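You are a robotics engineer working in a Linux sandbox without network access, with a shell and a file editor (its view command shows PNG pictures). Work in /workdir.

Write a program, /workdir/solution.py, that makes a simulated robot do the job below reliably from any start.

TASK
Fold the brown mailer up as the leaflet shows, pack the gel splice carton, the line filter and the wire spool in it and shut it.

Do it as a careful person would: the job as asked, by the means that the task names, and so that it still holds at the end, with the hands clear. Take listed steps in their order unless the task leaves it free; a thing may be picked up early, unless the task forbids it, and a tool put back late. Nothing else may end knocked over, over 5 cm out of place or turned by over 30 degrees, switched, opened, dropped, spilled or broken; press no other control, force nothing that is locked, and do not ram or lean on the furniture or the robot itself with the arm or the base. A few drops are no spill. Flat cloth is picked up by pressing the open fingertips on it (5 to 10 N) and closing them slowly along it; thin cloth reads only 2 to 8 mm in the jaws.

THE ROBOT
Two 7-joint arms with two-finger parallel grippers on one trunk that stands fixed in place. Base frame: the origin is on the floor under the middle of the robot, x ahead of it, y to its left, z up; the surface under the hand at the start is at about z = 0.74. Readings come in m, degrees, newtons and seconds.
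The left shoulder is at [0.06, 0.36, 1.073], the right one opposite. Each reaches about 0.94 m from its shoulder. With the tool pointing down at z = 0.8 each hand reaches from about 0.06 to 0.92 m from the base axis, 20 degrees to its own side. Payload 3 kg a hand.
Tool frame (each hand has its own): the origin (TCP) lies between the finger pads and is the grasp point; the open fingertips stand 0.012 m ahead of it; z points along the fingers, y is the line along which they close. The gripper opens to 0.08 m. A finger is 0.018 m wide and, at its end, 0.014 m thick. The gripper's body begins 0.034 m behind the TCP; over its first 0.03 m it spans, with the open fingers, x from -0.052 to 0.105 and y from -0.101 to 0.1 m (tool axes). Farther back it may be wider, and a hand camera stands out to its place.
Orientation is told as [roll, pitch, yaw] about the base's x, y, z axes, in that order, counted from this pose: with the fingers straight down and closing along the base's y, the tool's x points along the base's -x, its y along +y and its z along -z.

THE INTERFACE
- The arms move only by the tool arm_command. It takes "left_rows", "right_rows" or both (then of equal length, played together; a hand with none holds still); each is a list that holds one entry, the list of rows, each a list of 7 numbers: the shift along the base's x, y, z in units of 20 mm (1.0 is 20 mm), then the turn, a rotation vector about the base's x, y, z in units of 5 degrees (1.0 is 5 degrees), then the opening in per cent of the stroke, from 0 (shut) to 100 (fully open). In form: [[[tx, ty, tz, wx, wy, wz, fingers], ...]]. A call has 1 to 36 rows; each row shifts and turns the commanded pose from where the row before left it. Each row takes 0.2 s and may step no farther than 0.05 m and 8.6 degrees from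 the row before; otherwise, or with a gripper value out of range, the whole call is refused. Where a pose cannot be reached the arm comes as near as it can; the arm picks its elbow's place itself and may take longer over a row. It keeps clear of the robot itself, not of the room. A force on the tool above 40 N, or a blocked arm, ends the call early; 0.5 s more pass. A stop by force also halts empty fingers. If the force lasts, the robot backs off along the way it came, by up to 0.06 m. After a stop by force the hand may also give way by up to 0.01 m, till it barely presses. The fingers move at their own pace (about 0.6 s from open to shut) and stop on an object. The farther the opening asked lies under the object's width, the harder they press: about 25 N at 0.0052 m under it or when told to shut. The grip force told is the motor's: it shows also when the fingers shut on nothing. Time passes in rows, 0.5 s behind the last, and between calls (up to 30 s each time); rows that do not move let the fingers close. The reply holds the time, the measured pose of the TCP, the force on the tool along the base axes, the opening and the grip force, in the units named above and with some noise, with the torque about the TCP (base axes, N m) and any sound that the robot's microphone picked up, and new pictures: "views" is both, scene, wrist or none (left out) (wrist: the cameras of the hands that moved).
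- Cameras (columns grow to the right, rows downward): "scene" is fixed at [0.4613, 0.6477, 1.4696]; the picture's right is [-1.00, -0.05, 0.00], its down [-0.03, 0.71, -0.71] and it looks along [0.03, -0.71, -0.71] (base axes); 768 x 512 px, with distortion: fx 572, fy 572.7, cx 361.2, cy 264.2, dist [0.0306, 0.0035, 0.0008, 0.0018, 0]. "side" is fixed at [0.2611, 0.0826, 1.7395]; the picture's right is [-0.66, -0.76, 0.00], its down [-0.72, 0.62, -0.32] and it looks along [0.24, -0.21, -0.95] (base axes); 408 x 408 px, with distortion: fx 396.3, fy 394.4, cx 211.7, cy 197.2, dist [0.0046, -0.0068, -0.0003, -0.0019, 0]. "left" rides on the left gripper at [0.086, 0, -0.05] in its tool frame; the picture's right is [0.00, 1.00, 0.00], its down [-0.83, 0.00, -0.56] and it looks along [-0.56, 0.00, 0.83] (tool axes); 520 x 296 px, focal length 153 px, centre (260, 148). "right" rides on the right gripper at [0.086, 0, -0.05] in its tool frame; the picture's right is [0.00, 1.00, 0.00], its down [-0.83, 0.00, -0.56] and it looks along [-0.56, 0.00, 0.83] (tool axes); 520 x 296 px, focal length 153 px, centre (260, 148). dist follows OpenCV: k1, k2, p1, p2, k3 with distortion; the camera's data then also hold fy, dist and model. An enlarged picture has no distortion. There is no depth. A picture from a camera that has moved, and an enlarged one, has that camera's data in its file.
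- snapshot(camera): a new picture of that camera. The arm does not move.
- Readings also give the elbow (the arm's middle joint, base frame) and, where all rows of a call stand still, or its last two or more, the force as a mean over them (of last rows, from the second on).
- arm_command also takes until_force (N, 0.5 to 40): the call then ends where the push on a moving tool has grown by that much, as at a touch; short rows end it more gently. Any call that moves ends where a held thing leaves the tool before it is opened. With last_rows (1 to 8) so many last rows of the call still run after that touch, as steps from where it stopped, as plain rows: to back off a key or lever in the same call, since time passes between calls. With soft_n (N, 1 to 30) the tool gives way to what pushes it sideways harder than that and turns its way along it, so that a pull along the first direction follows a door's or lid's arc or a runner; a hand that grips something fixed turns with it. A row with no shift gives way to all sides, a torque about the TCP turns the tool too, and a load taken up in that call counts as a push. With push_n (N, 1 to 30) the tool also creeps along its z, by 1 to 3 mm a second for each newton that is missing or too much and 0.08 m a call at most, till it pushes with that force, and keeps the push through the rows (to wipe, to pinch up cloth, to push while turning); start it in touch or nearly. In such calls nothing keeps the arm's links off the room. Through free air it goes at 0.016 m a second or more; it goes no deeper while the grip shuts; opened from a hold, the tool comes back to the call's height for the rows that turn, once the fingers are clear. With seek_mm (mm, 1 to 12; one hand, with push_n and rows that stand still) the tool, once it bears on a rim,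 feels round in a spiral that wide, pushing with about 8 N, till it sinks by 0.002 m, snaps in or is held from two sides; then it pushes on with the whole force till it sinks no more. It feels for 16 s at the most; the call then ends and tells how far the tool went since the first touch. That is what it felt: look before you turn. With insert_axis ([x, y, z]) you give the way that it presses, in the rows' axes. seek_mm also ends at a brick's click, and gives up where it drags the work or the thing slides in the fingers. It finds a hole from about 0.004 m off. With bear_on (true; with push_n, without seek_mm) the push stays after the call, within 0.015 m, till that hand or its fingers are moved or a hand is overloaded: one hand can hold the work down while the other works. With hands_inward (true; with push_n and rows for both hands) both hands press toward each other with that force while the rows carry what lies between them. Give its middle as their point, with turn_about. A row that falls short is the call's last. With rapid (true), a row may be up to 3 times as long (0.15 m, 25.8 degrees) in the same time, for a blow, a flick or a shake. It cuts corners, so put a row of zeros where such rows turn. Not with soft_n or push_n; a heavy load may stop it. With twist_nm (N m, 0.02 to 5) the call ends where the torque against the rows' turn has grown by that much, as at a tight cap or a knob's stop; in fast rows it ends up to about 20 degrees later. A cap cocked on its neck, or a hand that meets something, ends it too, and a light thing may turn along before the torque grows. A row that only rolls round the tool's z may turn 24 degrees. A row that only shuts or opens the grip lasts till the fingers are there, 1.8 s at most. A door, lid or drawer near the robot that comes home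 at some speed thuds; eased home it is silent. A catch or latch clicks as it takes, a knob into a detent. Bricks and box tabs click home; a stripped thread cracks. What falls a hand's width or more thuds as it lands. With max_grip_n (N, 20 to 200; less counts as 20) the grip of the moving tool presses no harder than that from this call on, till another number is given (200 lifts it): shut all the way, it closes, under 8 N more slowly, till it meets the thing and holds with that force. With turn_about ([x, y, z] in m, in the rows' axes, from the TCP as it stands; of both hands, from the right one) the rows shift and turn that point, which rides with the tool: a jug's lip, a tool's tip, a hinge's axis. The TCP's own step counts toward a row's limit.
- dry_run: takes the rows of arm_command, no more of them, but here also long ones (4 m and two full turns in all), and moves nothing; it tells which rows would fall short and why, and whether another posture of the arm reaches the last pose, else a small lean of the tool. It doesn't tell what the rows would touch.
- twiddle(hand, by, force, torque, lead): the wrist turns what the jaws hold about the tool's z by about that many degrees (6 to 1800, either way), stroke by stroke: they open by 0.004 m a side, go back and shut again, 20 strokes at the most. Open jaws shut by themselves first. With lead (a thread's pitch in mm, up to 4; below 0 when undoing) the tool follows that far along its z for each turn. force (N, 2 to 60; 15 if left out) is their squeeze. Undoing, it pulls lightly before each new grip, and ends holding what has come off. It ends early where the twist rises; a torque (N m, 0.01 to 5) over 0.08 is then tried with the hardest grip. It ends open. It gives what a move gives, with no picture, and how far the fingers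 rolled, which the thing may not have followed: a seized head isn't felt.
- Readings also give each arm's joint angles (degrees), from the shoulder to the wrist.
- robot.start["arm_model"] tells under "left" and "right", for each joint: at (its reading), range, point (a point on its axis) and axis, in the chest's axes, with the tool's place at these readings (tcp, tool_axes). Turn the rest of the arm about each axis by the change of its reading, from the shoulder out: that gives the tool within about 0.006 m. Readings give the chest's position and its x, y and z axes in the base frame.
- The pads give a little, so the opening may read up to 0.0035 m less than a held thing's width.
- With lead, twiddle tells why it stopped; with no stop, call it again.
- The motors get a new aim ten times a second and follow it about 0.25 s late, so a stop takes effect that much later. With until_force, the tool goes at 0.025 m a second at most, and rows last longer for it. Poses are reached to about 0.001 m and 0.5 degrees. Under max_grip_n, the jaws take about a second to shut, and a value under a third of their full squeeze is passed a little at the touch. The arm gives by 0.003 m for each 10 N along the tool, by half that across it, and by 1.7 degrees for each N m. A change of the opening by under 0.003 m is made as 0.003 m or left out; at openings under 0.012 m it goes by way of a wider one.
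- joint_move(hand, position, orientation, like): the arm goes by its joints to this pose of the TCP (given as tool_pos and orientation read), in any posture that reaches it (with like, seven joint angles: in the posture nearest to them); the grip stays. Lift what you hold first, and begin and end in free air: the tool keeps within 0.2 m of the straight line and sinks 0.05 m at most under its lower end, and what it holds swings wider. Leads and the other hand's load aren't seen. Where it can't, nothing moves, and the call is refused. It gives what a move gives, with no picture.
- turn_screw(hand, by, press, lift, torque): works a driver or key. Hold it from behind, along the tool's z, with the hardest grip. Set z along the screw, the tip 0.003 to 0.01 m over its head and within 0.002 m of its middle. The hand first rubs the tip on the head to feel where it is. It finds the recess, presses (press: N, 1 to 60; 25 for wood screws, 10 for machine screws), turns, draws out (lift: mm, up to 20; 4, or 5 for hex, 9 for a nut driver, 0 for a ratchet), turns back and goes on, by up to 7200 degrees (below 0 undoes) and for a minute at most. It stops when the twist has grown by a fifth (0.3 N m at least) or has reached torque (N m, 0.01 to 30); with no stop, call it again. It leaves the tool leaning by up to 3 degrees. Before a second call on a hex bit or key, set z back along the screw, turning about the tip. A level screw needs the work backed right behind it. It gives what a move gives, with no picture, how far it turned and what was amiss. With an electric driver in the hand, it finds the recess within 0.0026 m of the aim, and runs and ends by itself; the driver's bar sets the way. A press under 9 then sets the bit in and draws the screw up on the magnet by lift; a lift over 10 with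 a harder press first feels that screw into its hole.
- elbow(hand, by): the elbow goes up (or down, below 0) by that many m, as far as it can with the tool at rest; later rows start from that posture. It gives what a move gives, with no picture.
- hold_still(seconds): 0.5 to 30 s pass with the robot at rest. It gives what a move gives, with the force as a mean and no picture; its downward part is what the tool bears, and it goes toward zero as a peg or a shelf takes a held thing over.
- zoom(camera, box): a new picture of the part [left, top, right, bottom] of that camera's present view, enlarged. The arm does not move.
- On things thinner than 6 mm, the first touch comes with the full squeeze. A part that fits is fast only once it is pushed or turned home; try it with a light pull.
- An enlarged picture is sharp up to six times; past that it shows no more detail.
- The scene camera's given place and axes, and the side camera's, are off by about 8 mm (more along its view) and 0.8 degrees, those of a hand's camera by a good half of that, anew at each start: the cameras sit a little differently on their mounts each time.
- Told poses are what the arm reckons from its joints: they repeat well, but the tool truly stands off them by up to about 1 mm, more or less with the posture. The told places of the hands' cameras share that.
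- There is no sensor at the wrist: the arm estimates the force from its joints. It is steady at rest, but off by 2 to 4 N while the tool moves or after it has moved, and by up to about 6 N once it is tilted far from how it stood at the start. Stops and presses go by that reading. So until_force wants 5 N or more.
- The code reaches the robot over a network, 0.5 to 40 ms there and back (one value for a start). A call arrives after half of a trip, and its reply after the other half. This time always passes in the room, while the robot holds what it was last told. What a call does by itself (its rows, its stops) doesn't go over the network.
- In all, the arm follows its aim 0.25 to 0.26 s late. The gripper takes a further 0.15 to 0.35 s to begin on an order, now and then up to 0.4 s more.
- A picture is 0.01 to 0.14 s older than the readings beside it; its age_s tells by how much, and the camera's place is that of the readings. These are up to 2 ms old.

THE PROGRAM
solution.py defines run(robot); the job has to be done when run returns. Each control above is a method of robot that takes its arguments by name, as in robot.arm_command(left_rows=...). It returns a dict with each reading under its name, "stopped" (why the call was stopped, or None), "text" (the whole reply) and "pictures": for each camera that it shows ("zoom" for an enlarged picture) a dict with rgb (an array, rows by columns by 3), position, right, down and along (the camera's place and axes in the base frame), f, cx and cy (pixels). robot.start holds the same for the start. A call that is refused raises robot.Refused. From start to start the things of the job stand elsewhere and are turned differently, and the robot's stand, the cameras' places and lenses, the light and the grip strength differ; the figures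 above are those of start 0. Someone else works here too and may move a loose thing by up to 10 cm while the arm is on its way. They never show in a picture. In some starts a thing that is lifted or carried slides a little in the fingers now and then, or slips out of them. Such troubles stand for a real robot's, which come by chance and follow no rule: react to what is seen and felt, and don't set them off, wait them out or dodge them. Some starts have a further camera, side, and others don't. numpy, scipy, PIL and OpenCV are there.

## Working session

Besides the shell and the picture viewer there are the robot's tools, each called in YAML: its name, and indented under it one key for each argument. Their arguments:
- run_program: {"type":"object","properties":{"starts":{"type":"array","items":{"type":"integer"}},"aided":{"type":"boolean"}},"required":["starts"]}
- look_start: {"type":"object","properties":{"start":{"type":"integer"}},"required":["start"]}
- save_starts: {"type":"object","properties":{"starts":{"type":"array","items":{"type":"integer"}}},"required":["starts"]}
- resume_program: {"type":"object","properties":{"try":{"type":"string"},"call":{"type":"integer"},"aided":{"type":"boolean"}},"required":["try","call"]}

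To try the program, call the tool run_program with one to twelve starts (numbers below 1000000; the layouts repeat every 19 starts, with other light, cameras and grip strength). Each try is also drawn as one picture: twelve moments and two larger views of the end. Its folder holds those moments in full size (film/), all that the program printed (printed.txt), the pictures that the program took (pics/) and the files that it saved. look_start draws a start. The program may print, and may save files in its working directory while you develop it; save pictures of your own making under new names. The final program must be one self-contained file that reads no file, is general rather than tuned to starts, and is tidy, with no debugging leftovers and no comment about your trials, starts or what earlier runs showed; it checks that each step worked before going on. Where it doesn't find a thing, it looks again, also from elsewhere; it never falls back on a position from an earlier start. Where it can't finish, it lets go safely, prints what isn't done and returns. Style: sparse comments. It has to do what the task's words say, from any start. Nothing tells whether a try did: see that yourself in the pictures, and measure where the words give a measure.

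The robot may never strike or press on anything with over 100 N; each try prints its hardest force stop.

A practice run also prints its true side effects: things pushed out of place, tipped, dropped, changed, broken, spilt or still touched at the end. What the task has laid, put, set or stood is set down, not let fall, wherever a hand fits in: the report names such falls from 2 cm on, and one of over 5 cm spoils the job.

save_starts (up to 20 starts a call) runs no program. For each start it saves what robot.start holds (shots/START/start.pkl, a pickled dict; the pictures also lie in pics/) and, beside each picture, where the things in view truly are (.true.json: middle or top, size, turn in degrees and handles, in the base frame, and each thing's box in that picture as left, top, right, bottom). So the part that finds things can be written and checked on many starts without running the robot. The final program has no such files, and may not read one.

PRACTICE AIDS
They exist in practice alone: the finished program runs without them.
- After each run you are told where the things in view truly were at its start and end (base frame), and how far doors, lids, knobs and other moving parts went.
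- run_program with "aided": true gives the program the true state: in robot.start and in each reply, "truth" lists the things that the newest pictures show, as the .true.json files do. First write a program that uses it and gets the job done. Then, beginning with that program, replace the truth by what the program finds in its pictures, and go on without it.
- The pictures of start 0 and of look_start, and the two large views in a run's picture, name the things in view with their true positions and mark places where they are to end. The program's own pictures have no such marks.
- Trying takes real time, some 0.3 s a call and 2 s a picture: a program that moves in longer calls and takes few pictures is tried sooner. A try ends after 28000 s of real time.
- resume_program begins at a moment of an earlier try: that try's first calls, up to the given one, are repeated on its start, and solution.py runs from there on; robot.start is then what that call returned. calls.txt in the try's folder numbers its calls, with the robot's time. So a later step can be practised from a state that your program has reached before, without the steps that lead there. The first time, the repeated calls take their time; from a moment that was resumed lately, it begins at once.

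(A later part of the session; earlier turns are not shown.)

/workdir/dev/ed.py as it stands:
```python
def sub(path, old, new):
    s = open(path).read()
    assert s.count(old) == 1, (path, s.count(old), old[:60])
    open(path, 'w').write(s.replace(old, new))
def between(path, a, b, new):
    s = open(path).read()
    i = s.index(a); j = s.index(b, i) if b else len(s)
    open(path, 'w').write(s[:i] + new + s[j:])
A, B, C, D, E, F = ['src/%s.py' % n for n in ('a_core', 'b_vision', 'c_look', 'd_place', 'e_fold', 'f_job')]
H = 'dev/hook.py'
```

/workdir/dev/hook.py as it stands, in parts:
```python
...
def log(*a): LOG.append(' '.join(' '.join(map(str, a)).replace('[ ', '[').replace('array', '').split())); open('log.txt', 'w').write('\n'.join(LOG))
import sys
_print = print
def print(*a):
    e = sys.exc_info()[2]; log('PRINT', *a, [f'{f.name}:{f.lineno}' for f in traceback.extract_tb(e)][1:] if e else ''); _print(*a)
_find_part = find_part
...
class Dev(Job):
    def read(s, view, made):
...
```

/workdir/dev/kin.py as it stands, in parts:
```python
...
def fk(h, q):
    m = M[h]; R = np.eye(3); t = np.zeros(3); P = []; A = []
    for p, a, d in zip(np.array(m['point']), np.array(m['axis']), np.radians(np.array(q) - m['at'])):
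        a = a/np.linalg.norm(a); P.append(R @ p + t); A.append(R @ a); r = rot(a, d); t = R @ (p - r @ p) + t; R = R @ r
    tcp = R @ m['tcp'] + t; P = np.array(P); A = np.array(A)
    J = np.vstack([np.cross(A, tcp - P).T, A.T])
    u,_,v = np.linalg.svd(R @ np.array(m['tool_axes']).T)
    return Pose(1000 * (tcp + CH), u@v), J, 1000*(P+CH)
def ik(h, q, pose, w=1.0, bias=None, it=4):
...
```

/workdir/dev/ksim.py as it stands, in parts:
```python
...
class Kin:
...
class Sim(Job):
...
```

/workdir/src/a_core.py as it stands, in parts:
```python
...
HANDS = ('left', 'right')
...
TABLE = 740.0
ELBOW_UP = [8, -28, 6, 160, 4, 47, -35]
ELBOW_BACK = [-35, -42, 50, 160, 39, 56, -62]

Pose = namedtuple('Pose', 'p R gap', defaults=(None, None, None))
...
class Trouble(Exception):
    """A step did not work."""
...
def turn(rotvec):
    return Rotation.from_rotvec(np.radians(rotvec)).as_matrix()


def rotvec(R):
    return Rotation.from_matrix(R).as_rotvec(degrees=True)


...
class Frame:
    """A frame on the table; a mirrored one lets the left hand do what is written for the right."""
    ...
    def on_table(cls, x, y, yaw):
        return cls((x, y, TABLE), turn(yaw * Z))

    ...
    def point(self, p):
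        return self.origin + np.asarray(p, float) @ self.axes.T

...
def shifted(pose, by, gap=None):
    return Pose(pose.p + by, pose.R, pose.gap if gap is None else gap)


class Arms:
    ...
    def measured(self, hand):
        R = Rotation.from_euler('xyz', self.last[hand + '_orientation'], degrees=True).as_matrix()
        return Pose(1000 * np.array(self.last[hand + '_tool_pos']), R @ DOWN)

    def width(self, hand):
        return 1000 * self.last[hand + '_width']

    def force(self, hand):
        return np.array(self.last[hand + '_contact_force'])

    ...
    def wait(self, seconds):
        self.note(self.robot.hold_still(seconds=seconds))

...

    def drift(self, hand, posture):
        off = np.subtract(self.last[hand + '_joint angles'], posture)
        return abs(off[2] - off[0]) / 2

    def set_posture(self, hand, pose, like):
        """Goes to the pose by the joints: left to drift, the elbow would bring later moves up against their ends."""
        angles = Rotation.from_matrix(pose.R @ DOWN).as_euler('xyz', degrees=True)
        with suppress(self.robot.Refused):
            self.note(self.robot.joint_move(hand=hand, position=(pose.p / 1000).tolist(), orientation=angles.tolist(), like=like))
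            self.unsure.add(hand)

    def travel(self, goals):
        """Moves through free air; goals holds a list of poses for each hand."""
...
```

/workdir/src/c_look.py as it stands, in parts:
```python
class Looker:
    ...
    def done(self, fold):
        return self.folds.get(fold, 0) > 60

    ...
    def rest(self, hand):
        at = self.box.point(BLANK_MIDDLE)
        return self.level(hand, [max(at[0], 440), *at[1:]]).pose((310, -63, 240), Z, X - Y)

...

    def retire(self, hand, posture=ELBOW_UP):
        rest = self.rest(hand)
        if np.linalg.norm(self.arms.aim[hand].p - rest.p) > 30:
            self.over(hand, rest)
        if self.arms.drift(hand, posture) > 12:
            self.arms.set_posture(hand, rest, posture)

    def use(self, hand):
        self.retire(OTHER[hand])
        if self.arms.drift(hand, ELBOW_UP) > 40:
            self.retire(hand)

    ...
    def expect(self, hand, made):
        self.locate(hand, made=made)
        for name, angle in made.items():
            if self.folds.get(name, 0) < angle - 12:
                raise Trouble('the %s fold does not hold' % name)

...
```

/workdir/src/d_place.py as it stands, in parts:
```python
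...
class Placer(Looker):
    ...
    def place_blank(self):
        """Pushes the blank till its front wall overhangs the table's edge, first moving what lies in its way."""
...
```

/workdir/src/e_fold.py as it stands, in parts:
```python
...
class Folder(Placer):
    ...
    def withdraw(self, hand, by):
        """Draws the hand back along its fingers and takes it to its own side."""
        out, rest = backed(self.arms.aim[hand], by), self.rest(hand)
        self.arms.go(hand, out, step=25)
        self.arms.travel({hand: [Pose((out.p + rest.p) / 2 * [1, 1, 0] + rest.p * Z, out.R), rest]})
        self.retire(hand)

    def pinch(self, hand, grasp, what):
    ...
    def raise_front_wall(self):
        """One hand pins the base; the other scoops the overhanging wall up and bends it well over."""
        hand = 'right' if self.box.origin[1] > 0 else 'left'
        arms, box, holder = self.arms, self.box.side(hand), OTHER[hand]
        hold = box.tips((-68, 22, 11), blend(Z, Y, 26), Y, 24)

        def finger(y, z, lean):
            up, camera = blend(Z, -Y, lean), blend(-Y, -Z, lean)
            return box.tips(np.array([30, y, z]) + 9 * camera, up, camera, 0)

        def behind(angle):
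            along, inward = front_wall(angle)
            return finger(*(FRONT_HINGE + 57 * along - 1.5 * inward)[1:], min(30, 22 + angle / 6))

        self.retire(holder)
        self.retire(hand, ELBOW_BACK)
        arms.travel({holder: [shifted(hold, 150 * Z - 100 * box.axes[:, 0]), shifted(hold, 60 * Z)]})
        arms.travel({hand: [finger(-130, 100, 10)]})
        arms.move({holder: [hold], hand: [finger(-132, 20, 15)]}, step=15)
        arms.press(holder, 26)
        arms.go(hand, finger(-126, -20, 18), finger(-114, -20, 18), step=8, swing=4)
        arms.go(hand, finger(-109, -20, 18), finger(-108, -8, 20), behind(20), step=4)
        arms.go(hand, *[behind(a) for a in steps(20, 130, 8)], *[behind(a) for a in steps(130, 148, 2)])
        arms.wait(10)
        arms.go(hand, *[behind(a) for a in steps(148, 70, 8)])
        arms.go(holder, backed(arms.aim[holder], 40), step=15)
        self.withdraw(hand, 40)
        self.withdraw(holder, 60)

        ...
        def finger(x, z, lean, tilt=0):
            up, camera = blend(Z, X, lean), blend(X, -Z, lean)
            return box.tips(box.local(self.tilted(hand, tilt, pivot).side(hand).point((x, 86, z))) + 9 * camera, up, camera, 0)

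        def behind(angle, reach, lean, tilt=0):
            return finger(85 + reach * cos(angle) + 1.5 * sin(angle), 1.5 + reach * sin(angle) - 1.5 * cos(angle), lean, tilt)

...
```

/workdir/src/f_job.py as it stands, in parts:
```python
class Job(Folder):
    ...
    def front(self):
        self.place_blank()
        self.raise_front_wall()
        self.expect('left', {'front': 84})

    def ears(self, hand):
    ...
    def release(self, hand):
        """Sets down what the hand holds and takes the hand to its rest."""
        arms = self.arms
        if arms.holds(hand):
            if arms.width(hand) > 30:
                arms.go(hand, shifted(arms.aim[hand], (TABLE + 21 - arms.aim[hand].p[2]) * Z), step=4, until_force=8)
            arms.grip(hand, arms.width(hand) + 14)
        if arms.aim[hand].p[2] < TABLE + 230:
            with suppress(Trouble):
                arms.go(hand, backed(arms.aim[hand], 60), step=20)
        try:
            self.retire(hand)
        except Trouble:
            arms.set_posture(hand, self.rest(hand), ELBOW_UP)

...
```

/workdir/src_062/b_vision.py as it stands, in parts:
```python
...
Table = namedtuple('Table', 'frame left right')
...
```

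```bash
cd /workdir; dev/lg | sed 's/R[TI]=[0-9]* //g; s/L[TI]=[0-9]* //g' | cut -c1-240; ls runs/070*/pics | tail -5
```

```text
runs/070_start10
160 seen [-23.8 151.4] -0.4 a0.98 m1033 err [0.4 0.1] -0.8 front=84/83
.163 l[-66 236 189] w80.0/0 F[2 -1 0] r[51 -55 58] w2.9/40 F[0 -2 0] box [1 0 2] -0.2 t0 front=86 tuck@[-1 248 2]
model 0.1 base [0. -0. 1.7] lid [ 0. 168.2 1.7] wing [-105.7 166. 1.8]
.165 l[-66 237 189] w80.0/0 F[2 -1 0] r[73 -55 68] w2.9/41 F[0 1 2] box [8 0 34] 0.8 t20 front=89 RO=20 lid@[10 169 44] LW@[-85 168 79] tuck@[11 248 49]
model 20 base [5.8 0. 31.6] lid [ 5.8 168.2 31.6] wing [-93.5 166. 67.8]
.167 l[-66 237 189] w80.0/0 F[2 0 0] r[86 -55 70] w2.9/41 F[-2 0 4] box [17 0 50] 0.8 t30 front=91 RO=30 lid@[24 168 65] LW@[-64 167 116] tuck@[27 247 73]
model 30 base [12.6 -0. 45.4] lid [12.6 168.2 45.4] wing [-79. 166. 98.3]
.169 l[-66 237 189] w80.0/0 F[1 0 0] r[91 -56 70] w2.9/41 F[-2 0 4] box [22 0 56] 0.8 t35 front=92 RO=35 lid@[32 167 74] LW@[-51 166 132] tuck@[38 246 83]
model 35 base [16.8 0. 51.9] lid [16.8 168.2 51.9] wing [-69.8 166. 112.5]
.171 l[-66 236 189] w80.0/0 F[2 0 0] r[98 -55 70] w2.9/41 F[-2 1 5] box [28 0 63] 0.8 t40 front=93 RO=40 lid@[42 168 84] LW@[-36 165 149] tuck@[49 246 94]
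model 40 base [21.6 0. 57.9] lid [21.6 168.2 57.9] wing [-59.3 166. 125.8]
.173 l[-66 236 128] w80.0/0 F[3 -1 1] r[98 -55 70] w2.9/41 F[-2 1 5] box [28 0 63] 0.8 t40 front=93 RO=40 lid@[42 168 84] LW@[-36 165 149] tuck@[49 246 94]
.175 l[-50 222 115] w80.0/0 F[1 0 -1] r[98 -55 70] w2.9/41 F[-3 1 5] box [28 0 63] 0.8 t40 front=93 RO=40 lid@[42 168 84] LW@[-36 165 149] tuck@[49 246 94]
.177 l[-40 213 107] w80.0/0 F[0 0 1] r[98 -56 70] w2.9/41 F[-2 -2 7] box [29 -1 62] -0.2 t40 front=93 RO=39 lid@[43 167 80] LW@[-35 166 144] tuck@[51 245 89]
.179 l[-35 208 102] w80.0/0 F[0 0 2] r[98 -56 70] w2.9/42 F[-1 -2 8] box [28 -1 62] -0.2 t40 front=93 RO=39 lid@[42 167 80] LW@[-36 165 144] tuck@[50 245 88]
.181 l[-35 208 102] w50.1/1 F[0 1 2] r[98 -56 70] w2.9/41 F[-2 -2 8] box [27 -1 61] -0.2 t39 front=92 RO=39 lid@[35 166 72] LW@[-43 166 137] tuck@[38 246 76]
.183 l[-34 208 102] w25.2/0 F[0 0 2] r[98 -56 70] w2.9/40 F[-2 -2 7] box [26 -1 59] 0.8 t39 front=90 lid=-2 RO=39 lid@[29 167 65] LW@[-50 166 129] tuck@[29 247 66]
.185 l[-34 208 103] w10.3/1 F[0 0 2] r[98 -56 70] w2.9/41 F[-2 -2 7] box [25 -1 58] 0.8 t39 front=88 RO=39 lid@[25 167 60] LW@[-54 166 124] tuck@[24 247 60]
.187 l[-34 208 103] w2.7/42 F[1 0 2] r[98 -56 70] w2.9/41 F[-2 -1 7] box [24 -1 57] 0.8 t39 front=87 RO=39 lid@[22 167 58] LW@[-56 166 122] tuck@[22 247 58]
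TROUBLE 187 Trouble('end') ['exp:1583']
217_left.png
219_left.json
219_left.png
221_left.json
221_left.png
```

```bash
cd /workdir; cat > dev/exp.py <<'E'

def exp(j, arms):
    SHOW[:] = ['front']
    for h in HANDS: arms.aim[h] = arms.measured(h)._replace(gap=round(arms.width(h)))
    j.box = Frame.on_table(*j.table.frame.point((-0.1, 102.8, 0))[:2], j.table.frame.yaw - 1.0)
    go = arms.go
    def slow(hand, *path, **k):
        if len(path) > 20:
            for i in range(0, len(path), 3): r = go(hand, *path[i:i + 3], **k)
            return r
        return go(hand, *path, **k)
    arms.go = slow
    j.robot.cams = 'left right'
    j.raise_front_wall(); j.robot.cams = None; j.expect('left', {'front': 84})
    raise Trouble('end')
E
EXP=1 dev/mk 3 3 68 14 start6; ls runs/068_start6/state*
```

```text
runs/068_start6/state014.txt
runs/068_start6/state155.txt
runs/068_start6/state183.txt
runs/068_start6/state211.txt
runs/068_start6/state233.txt
```

resume_program:
  try: "runs/068_start6"
  call: 131
  aided: true

```text
start 6: the program ran to its end; ended at 306 s after 74 calls; force stops 1, the hardest at 40 N; side effects: none; picture: runs/071_start6/film.png
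truly, at the start (base frame, m): brown mailer middle [0.552, 0.057, 0.741], turned 109.0 degrees; gel splice carton middle [0.379, -0.243, 0.748], turned -127.0 degrees; brown mailer inside top [0.549, 0.056, 0.743], turned 109.0 degrees; line filter middle [0.649, -0.231, 0.749], turned 94.0 degrees; wire spool middle [0.682, 0.26, 0.748], turned -74.0 degrees; brown mailer right wall top middle [0.501, 0.207, 0.741], turned to -0.0 degrees (shut 90.0, open 0.0); brown mailer right inner wall middle [0.489, 0.241, 0.741], turned to -0.0 degrees (shut 90.0, open 0.0); brown mailer right outer wall middle [0.513, 0.172, 0.741], turned to -0.0 degrees (shut 90.0, open 0.0); brown mailer right back ear middle [0.438, 0.132, 0.741], turned to 0.0 degrees (shut 90.0, open 0.0); brown mailer right front ear middle [0.597, 0.186, 0.741], turned to -0.0 degrees (shut 90.0, open 0.0); brown mailer right lid wing middle [0.361, 0.099, 0.741], turned to 0.0 degrees (shut 90.0, open 0.0); brown mailer back wall middle [0.472, 0.029, 0.741], turned to -0.0 degrees (shut 90.0, open 0.0); brown mailer front wall middle [0.632, 0.084, 0.741], turned to 0.0 degrees (shut 90.0, open 0.0); brown mailer left inner wall middle [0.615, -0.127, 0.741], turned to -0.0 degrees (shut 90.0, open 0.0); brown mailer left back ear middle [0.508, -0.072, 0.741], turned to 0.0 degrees (shut 90.0, open 0.0); brown mailer lid middle [0.393, 0.002, 0.741], turned to -0.0 degrees (shut 90.0, open 0.0)
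truly, at the end (base frame, m): brown mailer middle [0.394, 0.003, 0.742], turned -92.0 degrees; gel splice carton middle [0.529, -0.368, 0.748], turned -180.0 degrees; brown mailer inside top [0.398, 0.003, 0.743], turned -92.0 degrees; line filter middle [0.708, -0.299, 0.749], turned 0.0 degrees; wire spool middle [0.682, 0.26, 0.748], turned -74.0 degrees; brown mailer left front ear middle [0.339, 0.113, 0.773], turned to 0.0 degrees (shut 90.0, open 0.0); brown mailer left outer wall middle [0.399, 0.125, 0.742], turned to 0.0 degrees (shut 90.0, open 0.0); brown mailer front wall middle [0.335, 0.005, 0.774], turned to 76.2 degrees (shut 90.0, open 0.0); brown mailer left back ear middle [0.482, 0.107, 0.742], turned to 0.0 degrees (shut 90.0, open 0.0); brown mailer right inner wall middle [0.386, -0.192, 0.742], turned to -0.0 degrees (shut 90.0, open 0.0); brown mailer left wall top middle [0.4, 0.162, 0.742], turned to -0.0 degrees (shut 90.0, open 0.0); brown mailer left inner wall middle [0.402, 0.197, 0.742], turned to -0.0 degrees (shut 90.0, open 0.0); brown mailer back wall middle [0.479, -0.001, 0.742], turned to 0.0 degrees (shut 90.0, open 0.0); brown mailer right wall top middle [0.387, -0.156, 0.742], turned to -0.0 degrees (shut 90.0, open 0.0); brown mailer left lid wing middle [0.566, 0.097, 0.742], turned to 0.0 degrees (shut 90.0, open 0.0); brown mailer right front ear middle [0.33, -0.102, 0.773], turned to 0.0 degrees (shut 90.0, open 0.0)
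truly, parts that move: brown mailer right wall top turns from 90 (shut) to 0 (open) degrees: -0 at the start, -0 to -0 on the way, -0 at the end; brown mailer right inner wall turns from 90 (shut) to 0 (open) degrees: -0 at the start, -0 to -0 on the way, -0 at the end; brown mailer right outer wall turns from 90 (shut) to 0 (open) degrees: -0 at the start, -0 to 0.5 on the way, 0.1 at the end; brown mailer right back ear turns from 90 (shut) to 0 (open) degrees: 0 at the start, 0 to 0.1 on the way, 0.1 at the end; brown mailer right front ear turns from 90 (shut) to 0 (open) degrees: -0 at the start, -0 to -0 on the way, 0 at the end; brown mailer right lid wing turns from 90 (shut) to 0 (open) degrees: 0 at the start, 0 to 0 on the way, 0 at the end; brown mailer back wall turns from 90 (shut) to 0 (open) degrees: -0 at the start, -0 to 2 on the way, 0 at the end; brown mailer front wall turns from 90 (shut) to 0 (open) degrees: 0 at the start, 0 to 128.9 on the way, 76.2 at the end
TROUBLE 88 Trouble('end') ['exp:1581']
```

```bash
cd /workdir; dev/lg | sed 's/R[TI]=[0-9]* //g; s/L[TI]=[0-9]* //g' | cut -c1-200 | sed -n '6,$p'
```

```text
.28 l[-29 -143 29] w0.0/27 F[1 1 0] r[69 27 22] w24.1/0 F[0 -1 4] box [-1 0 2] 0.1 t0 front@[-1 -84 2]
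   ! 29 row 4 (right hand): the force on the tool changed by as much as
.31 l[-29 -143 29] w0.0/26 F[1 0 0] r[68 27 18] w24.1/0 F[-1 -1 4] box [-1 0 2] 0.1 t0 front@[-1 -84 2]
.34 l[-29 -144 29] w0.0/26 F[1 0 0] r[68 28 18] w24.1/0 F[4 -8 28] box [-1 1 1] 0.1 t0 front@[-1 -84 2]
.37 l[-29 -126 -12] w0.0/26 F[1 0 -1] r[68 28 18] w24.1/0 F[4 -7 24] box [-1 1 1] 0.1 t0 front@[-1 -84 2]
.40 l[-30 -119 26] w0.0/26 F[0 -2 -5] r[67 30 19] w24.1/0 F[2 -3 27] box [-2 4 3] -0.9 t2 front=19 front@[-4 -79 17]
.43 l[-29 -108 46] w0.0/26 F[1 -1 -6] r[67 30 19] w24.1/0 F[2 -3 26] box [-2 4 3] -0.9 t2 front=38 front@[-4 -73 26]
.46 l[-29 -89 59] w0.0/26 F[0 -2 -4] r[67 30 18] w24.1/0 F[1 -2 25] box [-3 4 2] -0.9 t0 front=62 front@[-4 -63 31]
.49 l[-29 -67 65] w0.0/26 F[2 -3 -1] r[67 30 18] w24.1/0 F[0 -4 25] box [-3 5 1] -0.9 t0 front=84 front@[-4 -50 35]
.52 l[-30 -44 61] w0.0/26 F[2 -2 1] r[67 30 18] w24.1/0 F[0 -4 26] box [-3 5 1] -0.9 t0 front=108 front@[-4 -37 33]
.55 l[-30 -29 52] w0.0/27 F[1 -1 2] r[67 30 18] w24.1/0 F[1 -4 25] box [-3 5 1] -0.9 t0 front=126 front@[-4 -27 28]
.58 l[-30 -27 51] w0.0/26 F[1 -1 2] r[67 30 18] w24.1/1 F[1 -3 25] box [-3 5 1] -0.9 t0 front=129 front@[-4 -26 27]
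.61 l[-30 -27 51] w0.0/26 F[1 -1 2] r[67 30 18] w24.1/0 F[0 -3 25] box [-3 5 1] -0.9 t0 front=129 front@[-4 -26 27]
.64 l[-30 -27 51] w0.0/27 F[1 -1 3] r[67 30 18] w24.1/0 F[1 -3 24] box [-3 5 1] -0.9 t0 front=129 front@[-4 -26 27]
.68 l[-29 -95 71] w0.0/26 F[0 1 -2] r[67 30 18] w24.1/0 F[2 -2 27] box [-3 5 1] -0.9 t0 front=76 front@[-4 -54 34]
.71 l[-29 -95 71] w0.0/26 F[0 1 -2] r[69 46 46] w24.1/0 F[0 -1 2] box [-3 5 2] -0.9 t0 front=76 front@[-4 -54 34]
.74 l[-29 -115 105] w0.0/26 F[1 1 -1] r[69 46 45] w24.1/0 F[0 0 2] box [-3 5 2] -0.9 t0 front=76 front@[-4 -54 34]
.77 l[-309 -26 251] w0.0/27 F[1 1 0] r[68 46 46] w24.1/0 F[0 0 2] box [-3 5 2] -0.9 t0 front=76 front@[-4 -54 34]
joint_move 78 left [-34.7, -50.7, 46.9, 163.5, 39.2, 62.9, -66.4] [6.4, -33.9, 3.0, 165.7, 2.1, 48.3, -37.5]
.81 l[-309 -17 240] w0.0/26 F[0 0 1] r[68 72 99] w24.1/0 F[-1 -1 1] box [-3 5 2] -0.9 t0 front=76 front@[-4 -54 34]
.85 l[-309 -17 240] w0.0/26 F[0 0 0] r[311 -6 240] w24.1/0 F[-2 1 0] box [-3 5 2] -0.9 t0
88 seen [-2. 108.2] -2.4 a0.96 m1360 err [1.1 0.5] -0.5 front=76/76
TROUBLE 88 Trouble('end') ['exp:1581']
```

```bash
cd /workdir; grep "raise_front_wall" runs/071_start6/joints.txt | sed "s/\[.*'\], //" | sed -n '6,18p'; for s in 1 9 13 14 3 5 6 8; do echo $s $(grep "raise_front_wall" runs/068_start$s/joints.txt | sed "s/\[.*'\], //" | grep -B0 -A0 "" | awk 'NR>=1' | tail -12 | sed -n '1,5p' | tail -2| head -1); done; python3 - <<'E'
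import glob,re
exec(open('dev/kin.py').read())
for s in (1,9,13,14,6,3,5,7,8,10,17,18):
    rows=[eval(l) for l in open(f'runs/068_start{s}/joints.txt') if 'raise_front_wall' in l]
    calls={int(l.split()[0]):l.split()[3] for l in open(f'runs/068_start{s}/calls.txt')}
    t={int(l.split()[0]):float(l.split()[1]) for l in open(f'runs/068_start{s}/calls.txt')}
    r=[x for x in rows if calls.get(x[0]+1)=='hold_still' and t[x[0]+1]-t[x[0]]>9][0]
    print(s,r[0],r[2],r[3],(fk('left',np.array(r[2]))[0].p-fk('right',np.array(r[3]))[0].p).round(), round(t[r[0]]-t[r[0]-1],1))
E
```

```text
(29, [-25.0, -62.7, 116.5, 151.1, 96.5, 39.0, 8.1], [35.2, 30.4, 0.1, 127.0, 21.1, 46.2, -161.4])
(35, [-23.7, -79.3, 120.7, 147.0, 108.1, 47.1, 8.1], [35.1, 30.6, 0.2, 126.8, 20.9, 46.3, -161.2])
(38, [-17.6, -81.0, 117.9, 150.1, 104.6, 44.0, 12.5], [35.1, 30.5, 0.2, 126.7, 21.1, 46.0, -161.0])
(41, [-16.3, -82.4, 116.3, 151.1, 102.8, 42.8, 13.7], [35.1, 30.6, 0.2, 126.7, 21.1, 46.0, -161.0])
(44, [-18.7, -83.2, 114.1, 150.7, 102.0, 43.3, 11.4], [35.1, 30.6, 0.2, 126.7, 21.1, 45.9, -161.0])
(47, [-22.3, -84.6, 112.6, 149.3, 102.7, 44.6, 7.9], [35.1, 30.7, 0.2, 126.6, 21.1, 46.0, -161.0])
(50, [-22.9, -95.1, 111.8, 147.7, 107.7, 53.4, 7.1], [35.1, 30.7, 0.2, 126.6, 21.1, 46.0, -161.0])
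(53, [-25.1, -98.5, 112.4, 145.8, 110.1, 55.3, 6.2], [35.1, 30.7, 0.2, 126.5, 21.1, 46.0, -161.0])
(56, [-25.5, -98.6, 112.5, 145.6, 110.4, 55.2, 6.0], [35.1, 30.7, 0.2, 126.5, 21.1, 46.0, -161.0])
(59, [-25.5, -98.6, 112.5, 145.6, 110.4, 55.2, 6.0], [35.1, 30.7, 0.2, 126.5, 21.1, 46.0, -161.1])
(62, [-25.5, -98.6, 112.5, 145.6, 110.4, 55.2, 6.0], [35.1, 30.7, 0.2, 126.5, 21.0, 46.0, -161.1])
(66, [-16.8, -82.0, 112.5, 152.0, 99.7, 43.4, 12.6], [35.1, 30.7, 0.2, 126.5, 20.9, 46.0, -161.1])
(69, [-16.9, -82.0, 112.4, 152.0, 99.7, 43.4, 12.5], [34.1, 28.1, -0.2, 125.0, 19.1, 50.4, -160.3])
1 (58, [-11.8, -72.7, 119.7, 152.1, 97.5, 37.1, 23.6], [39.1, 26.5, 0.1, 135.2, 24.7, 41.5, -162.1])
9 (56, [-11.6, -72.2, 120.1, 152.9, 98.9, 36.6, 20.6], [52.9, 27.1, -12.7, 134.7, 33.7, 43.9, -167.2])
13 (46, [-16.1, -68.0, 120.6, 149.9, 91.3, 32.2, 27.4], [43.1, 26.4, -4.2, 135.3, 26.2, 42.3, -165.3])
14 (210, [-10.9, -73.2, 119.2, 151.9, 96.9, 38.4, 25.4], [51.8, 27.2, -11.4, 134.6, 31.9, 44.1, -167.6])
3 (103, [33.1, 29.3, -0.6, 129.2, 19.9, 45.2, -164.2], [-39.7, -52.7, 128.9, 145.2, 85.3, 13.6, 16.3])
5 (58, [21.4, 34.9, 10.2, 119.4, 9.6, 48.6, -156.2], [-43.3, -57.2, 126.1, 144.0, 97.3, 18.1, -0.2])
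6 (141, [-17.3, -80.8, 118.2, 150.4, 104.4, 43.4, 13.4], [35.2, 30.5, 0.0, 126.8, 21.0, 46.1, -161.2])
8 (49, [21.1, 35.2, 8.9, 118.2, 8.0, 50.1, -159.4], [-43.5, -59.3, 125.0, 141.2, 89.1, 20.2, 11.5])
1 59 [-21.9, -87.4, 116.0, 147.5, 105.5, 44.3, 11.3] [39.1, 26.5, 0.1, 135.2, 24.7, 41.4, -162.0] [-48.  99.  25.] 5.1
9 57 [-22.8, -85.3, 116.3, 147.8, 106.1, 42.4, 8.0] [52.9, 27.3, -12.6, 134.6, 33.7, 43.8, -167.3] [-48.  99.  25.] 5.2
13 47 [-43.0, -55.5, 127.3, 144.5, 88.9, 11.0, 10.5] [43.1, 26.5, -4.2, 135.2, 26.3, 42.3, -165.2] [-51.  94.  24.] 5.6
14 211 [-22.9, -83.6, 116.4, 147.4, 103.0, 40.9, 12.4] [51.7, 27.3, -11.3, 134.5, 31.9, 44.0, -167.7] [-51.  96.  26.] 5.1
6 142 [-25.6, -98.9, 113.2, 145.3, 111.2, 54.2, 6.3] [35.2, 30.6, 0.0, 126.8, 21.0, 45.9, -161.2] [-53. 100.  31.] 5.4
3 104 [33.1, 29.4, -0.5, 129.2, 20.0, 45.1, -164.2] [-55.1, -54.6, 129.0, 137.8, 88.1, 9.3, 1.9] [ 49.  97. -25.] 5.1
5 59 [21.4, 35.0, 10.2, 119.3, 9.6, 48.6, -156.2] [-55.2, -63.9, 122.6, 135.5, 99.9, 19.2, -10.6] [ 48.  96. -26.] 5.1
7 104 [26.9, 33.9, 3.5, 120.4, 14.3, 49.0, -161.3] [-55.3, -64.5, 122.6, 134.0, 95.0, 19.5, -4.7] [ 49.  96. -25.] 5.1
8 50 [21.2, 35.3, 8.8, 118.2, 7.9, 50.0, -159.3] [-56.2, -64.4, 122.9, 133.3, 92.5, 19.0, -0.1] [ 55.  93. -25.] 5.1
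10 84 [33.7, 28.8, -1.1, 130.4, 19.9, 44.8, -164.9] [-55.5, -53.0, 130.4, 138.5, 81.7, 7.3, 8.5] [ 51.  97. -24.] 5.0
17 76 [32.9, 29.8, 0.7, 128.4, 19.7, 45.0, -162.9] [-52.6, -56.3, 127.2, 138.9, 92.9, 11.6, -2.2] [ 51.  97. -25.] 5.2
18 58 [45.4, 30.4, -11.7, 128.1, 27.9, 47.7, -168.7] [-54.3, -55.4, 128.8, 138.0, 92.0, 9.4, -1.6] [ 50.  97. -24.] 5.1
```

```bash
cd /workdir; python3 - <<'E'
exec(open('dev/kin.py').read())
np.set_printoptions(precision=0,suppress=True)
for s,h in ((1,'left'),(13,'left'),(6,'left'),(3,'right'),(5,'right')):
    rows=[eval(l) for l in open(f'runs/068_start{s}/joints.txt') if 'raise_front_wall' in l and 'withdraw' not in l]
    k=2 if h=='left' else 3; last=None; print(s,h)
    for r in rows:
        q=np.array(r[k])
        if last is None or abs(q-last).max()>2:
            p,J,P=fk(h,q); pred=''
            if last is not None:
                a=fk(h,last)[0]; qq=last.copy()
                for t in np.linspace(.05,1,20): qq=ik(h,qq,Pose(a.p+t*(p.p-a.p),turn(t*rotvec(p.R@a.R.T))@a.R),it=3)
                pred=qq
            print('  ',r[0],r[1][-3:-1],q,'tcp',p.p,'elbow',P[3],pred)
        last=q
E
```

```text
1 left
   48 ['over', 'travel'] [ 11. -34.  -2. 166.  -1.  49. -35.] tcp [376. 308. 981.] elbow [ -46.  384. 1381.] 
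   49 ['raise_front_wall', 'retire'] [-35. -46.  48. 163.  39.  59. -65.] tcp [378. 307. 980.] elbow [ -63.  201. 1331.] [ 11. -34.  -2. 166.  -1.  48. -34.]
   53 ['raise_front_wall', 'travel'] [ -5. -62.  96. 158.  80.  53.  22.] tcp [197.  27. 851.] elbow [-215.  252. 1213.] [ -6. -60.  96. 158.  79.  51.  23.]
   54 ['front', 'raise_front_wall'] [-12. -67. 115. 154.  96.  44.  20.] tcp [194.  27. 770.] elbow [-222.  223. 1165.] [-12. -67. 115. 154.  96.  44.  20.]
   57 ['raise_front_wall', 'go'] [-18. -73. 123. 149. 104.  41.  17.] tcp [212.  27. 729.] elbow [-219.  198. 1125.] [-18. -73. 123. 149. 104.  41.  17.]
   58 ['raise_front_wall', 'go'] [-12. -73. 120. 152.  98.  37.  24.] tcp [218.  27. 767.] elbow [-233.  226. 1128.] [-12. -72. 120. 152.  97.  37.  24.]
   59 ['raise_front_wall', 'go'] [-22. -87. 116. 148. 106.  44.  11.] tcp [318.  27. 782.] elbow [-207.  173. 1051.] [-25. -81. 117. 147. 104.  38.   9.]
   61 ['raise_front_wall', 'go'] [-11. -78. 115. 153.  96.  39.  22.] tcp [251.  26. 801.] elbow [-236.  227. 1107.] [ -9. -82. 115. 154.  97.  43.  23.]
13 left
   35 ['over', 'travel'] [  8. -34.   3. 166.   3.  48. -36.] tcp [377. 299. 981.] elbow [ -47.  370. 1382.] 
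   37 ['raise_front_wall', 'retire'] [-32. -46.  46. 163.  38.  58. -63.] tcp [377. 299. 981.] elbow [ -66.  211. 1335.] [  8. -34.   3. 166.   3.  48. -36.]
   41 ['raise_front_wall', 'travel'] [ -7. -60.  97. 156.  78.  51.  25.] tcp [195.  12. 850.] elbow [-206.  244. 1223.] [ -7. -58.  97. 156.  77.  49.  26.]
   42 ['front', 'raise_front_wall'] [-15. -65. 116. 151.  92.  42.  24.] tcp [194.  13. 769.] elbow [-213.  212. 1173.] [-15. -65. 116. 151.  92.  42.  24.]
   45 ['raise_front_wall', 'go'] [-23. -66. 125. 147.  98.  34.  20.] tcp [210.  14. 728.] elbow [-197.  176. 1157.] [-20. -71. 123. 147. 100.  39.  21.]
   46 ['raise_front_wall', 'go'] [-16. -68. 121. 150.  91.  32.  27.] tcp [218.  14. 766.] elbow [-217.  206. 1153.] [-17. -66. 121. 150.  91.  31.  27.]
   47 ['raise_front_wall', 'go'] [-43. -56. 127. 144.  89.  11.  10.] tcp [318.  16. 782.] elbow [-106.  115. 1211.] [-29. -75. 118. 145.  98.  32.  13.]
   49 ['raise_front_wall', 'go'] [-26. -53. 122. 152.  76.  15.  30.] tcp [251.  14. 800.] elbow [-161.  175. 1227.] [-26. -53. 122. 152.  76.  15.  31.]
6 left
   132 ['over', 'travel'] [ 15. -34.  -7. 166.  -5.  48. -32.] tcp [377. 309. 980.] elbow [ -43.  398. 1381.] 
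   133 ['raise_front_wall', 'retire'] [-35. -47.  48. 163.  39.  59. -66.] tcp [377. 310. 980.] elbow [ -63.  198. 1329.] [ 15. -34.  -7. 166.  -5.  48. -32.]
   136 ['raise_front_wall', 'travel'] [-16. -57.  97. 156.  79.  47.  13.] tcp [249.  33. 851.] elbow [-176.  205. 1238.] [-17. -56.  97. 156.  78.  46.  13.]
   137 ['front', 'raise_front_wall'] [-25. -62. 117. 151.  97.  39.   8.] tcp [246.  34. 769.] elbow [-178.  168. 1187.] [-25. -62. 117. 151.  97.  39.   8.]
   140 ['raise_front_wall', 'go'] [-23. -79. 121. 147. 108.  46.   9.] tcp [263.  33. 728.] elbow [-204.  169. 1091.] [-30. -69. 124. 146. 105.  36.   5.]
   141 ['raise_front_wall', 'go'] [-17. -81. 118. 150. 104.  43.  13.] tcp [270.  33. 766.] elbow [-222.  196. 1085.] [-18. -79. 118. 150. 104.  42.  13.]
   142 ['raise_front_wall', 'go'] [-26. -99. 113. 145. 111.  54.   6.] tcp [365.  30. 788.] elbow [-184.  159.  992.] [-30. -89. 114. 144. 108.  45.   3.]
   144 ['raise_front_wall', 'go'] [-17. -82. 114. 152. 101.  42.  13.] tcp [296.  33. 807.] elbow [-221.  194. 1085.] [-12. -93. 113. 153. 104.  53.  15.]
3 right
   93 ['over', 'travel'] [ 15. -33.  -2. 165.  -1.  48. -31.] tcp [ 377. -283.  980.] elbow [ -37. -388. 1384.] 
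   94 ['raise_front_wall', 'retire'] [-29. -44.  46. 162.  37.  57. -59.] tcp [ 378. -281.  981.] elbow [ -68. -222. 1340.] [ 15. -33.  -1. 165.  -1.  48. -31.]
   98 ['raise_front_wall', 'travel'] [-21. -51. 100. 151.  72.  43.  20.] tcp [249.  -2. 850.] elbow [-150. -193. 1259.] [-21. -51. 100. 151.  72.  42.  20.]
   99 ['front', 'raise_front_wall'] [-34. -53. 121. 147.  86.  28.  15.] tcp [247.  -1. 769.] elbow [-132. -147. 1229.] [-30. -58. 119. 147.  89.  33.  15.]
   102 ['raise_front_wall', 'go'] [-47. -53. 134. 141.  92.  18.   8.] tcp [264.  -1. 729.] elbow [ -94. -110. 1216.] [-40. -60. 128. 142.  95.  26.   9.]
   103 ['raise_front_wall', 'go'] [-40. -53. 129. 145.  85.  14.  16.] tcp [271.  -1. 766.] elbow [-117. -130. 1223.] [-40. -52. 129. 145.  85.  13.  16.]
   104 ['raise_front_wall', 'go'] [-55. -55. 129. 138.  88.   9.   2.] tcp [371.  -1. 782.] elbow [ -52.  -87. 1214.] [-52. -58. 126. 138.  90.  13.   2.]
   106 ['raise_front_wall', 'go'] [-39. -52. 124. 147.  79.  11.  18.] tcp [303.  -1. 801.] elbow [-111. -132. 1233.] [-40. -51. 124. 147.  78.  11.  19.]
5 right
   48 ['over', 'travel'] [  7. -32.   3. 164.   2.  48. -37.] tcp [ 385. -304.  980.] elbow [ -38. -369. 1385.] 
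   49 ['over', 'travel'] [  7. -25.   3. 159.   2.  46. -37.] tcp [ 416. -302.  979.] elbow [  -1. -364. 1394.] [  7. -25.   3. 159.   2.  46. -37.]
   50 ['raise_front_wall', 'retire'] [-36. -36.  48. 158.  33.  53. -61.] tcp [ 416. -302.  980.] elbow [ -18. -227. 1361.] [  7. -26.   2. 160.   2.  46. -37.]
   53 ['raise_front_wall', 'travel'] [-30. -44. 102. 152.  68.  36.  13.] tcp [294. -24. 850.] elbow [ -98. -175. 1291.] [-30. -43. 102. 152.  68.  36.  13.]
   54 ['front', 'raise_front_wall'] [-43. -50. 123. 146.  89.  25.   3.] tcp [292. -24. 770.] elbow [ -90. -123. 1241.] [-43. -51. 123. 146.  89.  25.   3.]
   57 ['raise_front_wall', 'go'] [-49. -58. 130. 141.  99.  24.  -4.] tcp [309. -25. 729.] elbow [ -86.  -94. 1194.] [-49. -58. 130. 141.  99.  23.  -4.]
   58 ['raise_front_wall', 'go'] [-43. -57. 126. 144.  97.  18.  -0.] tcp [315. -25. 766.] elbow [-107. -111. 1203.] [-44. -57. 126. 144.  97.  18.  -0.]
   59 ['raise_front_wall', 'go'] [-55. -64. 123. 136. 100.  19. -11.] tcp [416. -24. 783.] elbow [ -56.  -71. 1172.] [-55. -65. 122. 136. 100.  20. -10.]
   61 ['raise_front_wall', 'go'] [-44. -57. 122. 144.  93.  16.  -0.] tcp [348. -25. 800.] elbow [-101. -110. 1208.] [-43. -57. 122. 144.  93.  16.  -0.]
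```

```bash
cd /workdir; cat > dev/k5.py <<'E'
import sys
src=open('/workdir/dev/ksim.py').read().split("if __name__")[0]; exec(src)
np.set_printoptions(precision=0,suppress=True)
def test(like,edge,y):
    global ELBOW_BACK
    ELBOW_BACK[:]=like
    r=Kin(0); j=Sim(r); j.i=0; r.edge=edge; r.leaf={}; r.mid=0; j.table=Table(Frame.on_table(edge,0,-90),-350,350); j.box=Frame.on_table(edge+101,y,-90); j.goal=101j
    for h in HANDS: j.arms.travel({h:[j.rest(h)]})
    r.trace=[]; r.step='s'; j.raise_front_wall(); h='right' if y>0 else 'left'
    Q=np.array([q for _,hh,q,e,a in r.trace if hh==h]); Ee=np.array([e for _,hh,q,e,a in r.trace if hh==h])
    return 'j1>%.0f j2>%.0f j3<%.0f j4<%.0f j6>%.0f ey>%.0f'%(Q[:,0].min(),Q[:,1].min(),Q[:,2].max(),Q[:,3].max(),Q[:,5].min(),abs(Ee[:,1]).min())
for like in ([-35,-42,50,160,39,56,-62],[-50,-50,62,158,52,62,-72],[-65,-62,72,158,66,72,-80],[-20,-34,34,160,25,50,-52]):
    print(like)
    for edge in (235,286,336,387): print('  ',edge,' | '.join(test(like,edge,y) for y in (0,-30)))
E
python3 dev/k5.py
```

```text
[-35, -42, 50, 160, 39, 56, -62]
   235 j1>-34 j2>-80 j3<124 j4<166 j6>35 ey>154 | j1>-31 j2>-78 j3<123 j4<165 j6>35 ey>143
   286 j1>-39 j2>-75 j3<125 j4<166 j6>28 ey>104 | j1>-41 j2>-74 j3<124 j4<166 j6>28 ey>99
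   336 j1>-54 j2>-67 j3<128 j4<166 j6>18 ey>69 | j1>-54 j2>-68 j3<128 j4<165 j6>20 ey>68
   387 j1>-70 j2>-60 j3<134 j4<162 j6>9 ey>58 | j1>-68 j2>-61 j3<133 j4<159 j6>12 ey>56
[-50, -50, 62, 158, 52, 62, -72]
   235 j1>-45 j2>-94 j3<121 j4<166 j6>48 ey>142 | j1>-42 j2>-93 j3<119 j4<165 j6>48 ey>147
   286 j1>-45 j2>-90 j3<121 j4<166 j6>44 ey>132 | j1>-42 j2>-89 j3<119 j4<165 j6>43 ey>124
   336 j1>-52 j2>-84 j3<121 j4<164 j6>36 ey>84 | j1>-50 j2>-85 j3<120 j4<163 j6>37 ey>82
   387 j1>-63 j2>-80 j3<122 j4<160 j6>31 ey>55 | j1>-61 j2>-81 j3<121 j4<157 j6>33 ey>55
[-65, -62, 72, 158, 66, 72, -80]
   235 j1>-54 j2>-99 j3<121 j4<166 j6>48 ey>88 | j1>-51 j2>-99 j3<118 j4<165 j6>48 ey>92
   286 j1>-54 j2>-99 j3<119 j4<166 j6>48 ey>88 | j1>-51 j2>-99 j3<117 j4<165 j6>48 ey>92
   336 j1>-61 j2>-98 j3<118 j4<163 j6>46 ey>84 | j1>-58 j2>-99 j3<117 j4<162 j6>46 ey>86
   387 j1>-72 j2>-94 j3<117 j4<160 j6>45 ey>72 | j1>-69 j2>-95 j3<116 j4<157 j6>45 ey>71
[-20, -34, 34, 160, 25, 50, -52]
   235 j1>-44 j2>-56 j3<135 j4<167 j6>9 ey>113 | j1>-46 j2>-57 j3<135 j4<167 j6>9 ey>110
   286 j1>-68 j2>-54 j3<144 j4<167 j6>-6 ey>91 | j1>-65 j2>-55 j3<143 j4<167 j6>-1 ey>90
   336 j1>-96 j2>-49 j3<164 j4<167 j6>-13 ey>107 | j1>-82 j2>-46 j3<156 j4<167 j6>-6 ey>91
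   387 j1>-100 j2>-40 j3<162 j4<165 j6>-11 ey>108 | j1>-95 j2>-43 j3<158 j4<163 j6>-7 ey>97
```

```bash
cd /workdir; sed -i 's/^for like in .*/for like in ([-30,-39,45,160,34,54,-59],[-27,-38,42,160,32,53,-57],[-24,-36,38,160,28,52,-55]):/' dev/k5.py; python3 dev/k5.py
```

```text
[-30, -39, 45, 160, 34, 54, -59]
   235 j1>-30 j2>-73 j3<126 j4<166 j6>28 ey>141 | j1>-32 j2>-72 j3<125 j4<166 j6>28 ey>131
   286 j1>-44 j2>-68 j3<128 j4<166 j6>20 ey>95 | j1>-45 j2>-67 j3<128 j4<167 j6>21 ey>92
   336 j1>-60 j2>-59 j3<134 j4<166 j6>9 ey>70 | j1>-60 j2>-60 j3<133 j4<165 j6>12 ey>68
   387 j1>-85 j2>-47 j3<147 j4<163 j6>-5 ey>80 | j1>-80 j2>-51 j3<143 j4<160 j6>2 ey>71
[-27, -38, 42, 160, 32, 53, -57]
   235 j1>-33 j2>-69 j3<127 j4<166 j6>24 ey>133 | j1>-35 j2>-68 j3<127 j4<166 j6>24 ey>125
   286 j1>-47 j2>-63 j3<130 j4<167 j6>15 ey>91 | j1>-49 j2>-62 j3<130 j4<167 j6>17 ey>89
   336 j1>-66 j2>-54 j3<138 j4<167 j6>3 ey>73 | j1>-66 j2>-54 j3<137 j4<166 j6>7 ey>72
   387 j1>-93 j2>-43 j3<162 j4<163 j6>-12 ey>94 | j1>-85 j2>-47 j3<152 j4<161 j6>-2 ey>81
[-24, -36, 38, 160, 28, 52, -55]
   235 j1>-37 j2>-63 j3<130 j4<167 j6>18 ey>123 | j1>-39 j2>-62 j3<130 j4<166 j6>18 ey>117
   286 j1>-53 j2>-56 j3<135 j4<167 j6>8 ey>88 | j1>-55 j2>-57 j3<135 j4<167 j6>10 ey>86
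   336 j1>-81 j2>-50 j3<148 j4<167 j6>-8 ey>86 | j1>-75 j2>-48 j3<146 j4<166 j6>-1 ey>81
   387 j1>-101 j2>-40 j3<164 j4<164 j6>-11 ey>106 | j1>-91 j2>-44 j3<158 j4<162 j6>-5 ey>91
```

```bash
cd /workdir; python3 - <<'E'
exec(open('dev/ed.py').read())
sub(A,"ELBOW_BACK = [-35, -42, 50, 160, 39, 56, -62]","ELBOW_BACK = [-27, -38, 42, 160, 32, 53, -57]\nSCOOPING = [-26, -44, 103, 153, 66, 36, 18]")
sub(E,"""        arms.travel({holder: [shifted(hold, 150 * Z - 100 * box.axes[:, 0]), shifted(hold, 60 * Z)]})
        arms.travel({hand: [finger(-130, 100, 10)]})
""","""        arms.travel({hand: [finger(-130, 100, 10)]})
        arms.set_posture(hand, finger(-130, 100, 10), SCOOPING)
        arms.travel({holder: [shifted(hold, 150 * Z - 100 * box.axes[:, 0]), shifted(hold, 60 * Z)], hand: [finger(-130, 100, 10)]})
""")
E
sed -i 's/ELBOW_BACK\[:\]=like/SCOOPING[:]=like/; s/^for like in .*/for like in ([-26,-44,103,153,66,36,18],[-22,-48,100,153,70,40,18],[-30,-41,105,153,62,32,18]):/' dev/k5.py; python3 dev/k5.py
```

```text
[-26, -44, 103, 153, 66, 36, 18]
   235 j1>-37 j2>-63 j3<130 j4<167 j6>18 ey>123 | j1>-39 j2>-62 j3<130 j4<166 j6>18 ey>118
   286 j1>-48 j2>-63 j3<131 j4<167 j6>15 ey>91 | j1>-49 j2>-62 j3<130 j4<167 j6>17 ey>88
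   336 j1>-57 j2>-63 j3<131 j4<166 j6>13 ey>69 | j1>-58 j2>-63 j3<131 j4<165 j6>15 ey>68
   387 j1>-66 j2>-63 j3<131 j4<162 j6>14 ey>55 | j1>-66 j2>-64 j3<130 j4<159 j6>15 ey>54
[-22, -48, 100, 153, 70, 40, 18]
   235 j1>-34 j2>-67 j3<128 j4<166 j6>22 ey>130 | j1>-36 j2>-67 j3<127 j4<166 j6>23 ey>124
   286 j1>-44 j2>-67 j3<128 j4<166 j6>19 ey>95 | j1>-45 j2>-67 j3<128 j4<166 j6>21 ey>92
   336 j1>-54 j2>-67 j3<128 j4<166 j6>19 ey>70 | j1>-54 j2>-68 j3<128 j4<165 j6>20 ey>68
   387 j1>-63 j2>-68 j3<128 j4<161 j6>19 ey>53 | j1>-63 j2>-69 j3<127 j4<158 j6>20 ey>52
[-30, -41, 105, 153, 62, 32, 18]
   235 j1>-40 j2>-59 j3<132 j4<167 j6>14 ey>118 | j1>-42 j2>-58 j3<132 j4<167 j6>14 ey>113
   286 j1>-51 j2>-58 j3<134 j4<167 j6>10 ey>89 | j1>-52 j2>-58 j3<133 j4<167 j6>12 ey>87
   336 j1>-61 j2>-58 j3<134 j4<166 j6>8 ey>70 | j1>-61 j2>-59 j3<134 j4<166 j6>11 ey>69
   387 j1>-70 j2>-59 j3<135 j4<162 j6>9 ey>58 | j1>-69 j2>-60 j3<134 j4<159 j6>11 ey>57
```

```bash
cd /workdir; python3 - <<'E'
exec(open('dev/ed.py').read())
sub(A,"ELBOW_BACK = [-27, -38, 42, 160, 32, 53, -57]\nSCOOPING = [-26, -44, 103, 153, 66, 36, 18]","SCOOPING = [-30, -41, 105, 153, 62, 32, 18]")
sub(E,"""        self.retire(hand, ELBOW_BACK)
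        arms.travel({hand: [finger(-130, 100, 10)]})
""","""        self.retire(hand)
""")
sub(E,"""        arms.go(hand, finger(-126, -20, 18), finger(-114, -20, 18), step=8, swing=4)
        arms.go(hand, finger(-109, -20, 18), finger(-108, -8, 20), behind(20), step=4)
""","""        if not self.done('front'):
            arms.go(hand, finger(-126, -20, 18), finger(-114, -20, 18), step=8, swing=4)
            arms.go(hand, finger(-109, -20, 18), finger(-108, -8, 20), behind(20), step=4)
""")
sub(C,"def retire(self, hand, posture=ELBOW_UP):","def retire(self, hand):")
sub(C,"""        if self.arms.drift(hand, posture) > 12:
            self.arms.set_posture(hand, rest, posture)""","""        if self.arms.drift(hand) > 12:
            self.arms.set_posture(hand, rest)""")
sub(C,"self.arms.drift(hand, ELBOW_UP) > 40","self.arms.drift(hand) > 40")
sub(A,"def drift(self, hand, posture):","def drift(self, hand):")
sub(A,"_joint angles'], posture)","_joint angles'], ELBOW_UP)")
sub(A,"def set_posture(self, hand, pose, like):","def set_posture(self, hand, pose, like=ELBOW_UP):")
sub(F,"arms.set_posture(hand, self.rest(hand), ELBOW_UP)","arms.set_posture(hand, self.rest(hand))")
sub(F,"""        self.place_blank()
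        self.raise_front_wall()
        self.expect('left', {'front': 84})
""","""        for _ in range(2):
            if not self.done('front'):
                self.place_blank()
            self.raise_front_wall()
            self.expect('left', {'front': 84})
            if self.folds['front'] > 82:
                break
""")
E
sed -i 's/^ELBOW_BACK.*//' dev/ksim.py
cat > dev/exp.py <<'E'

def exp(j, arms):
    f = Frame.on_table(0, 0, -90)
    def tips(x, y, z): return f.tips((-y, x, z), Z, -Y, 0)
    def where(n): arms.wait(0.5); m = arms.measured('left'); log(n, m.p + 12 * m.R[:, 2] - TABLE * Z, arms.force('left'), arms.last['left_joint angles'])
    arms.travel({'right': [f.tips((310, 400, 240), Z, -Y)]})
    arms.travel({'left': [tips(300, -120, 150)]})
    for x, y in ((250, -280), (170, -10), (200, -10)):
        arms.travel({'left': [tips(x, y, 60), tips(x, y, 12)]})
        arms.go('left', tips(x, y, -22), step=1.5, until_force=7); where('down')
        if x == 200: arms.go('left', tips(165, y, -22), step=1.5, until_force=7); where('side'); arms.go('left', tips(205, y, -22), step=5)
        arms.go('left', shifted(arms.aim['left'], 50 * Z), step=10)
    raise Trouble('end')
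E
EXP=1 dev/mk 3 3
```

```text
(no output)
```

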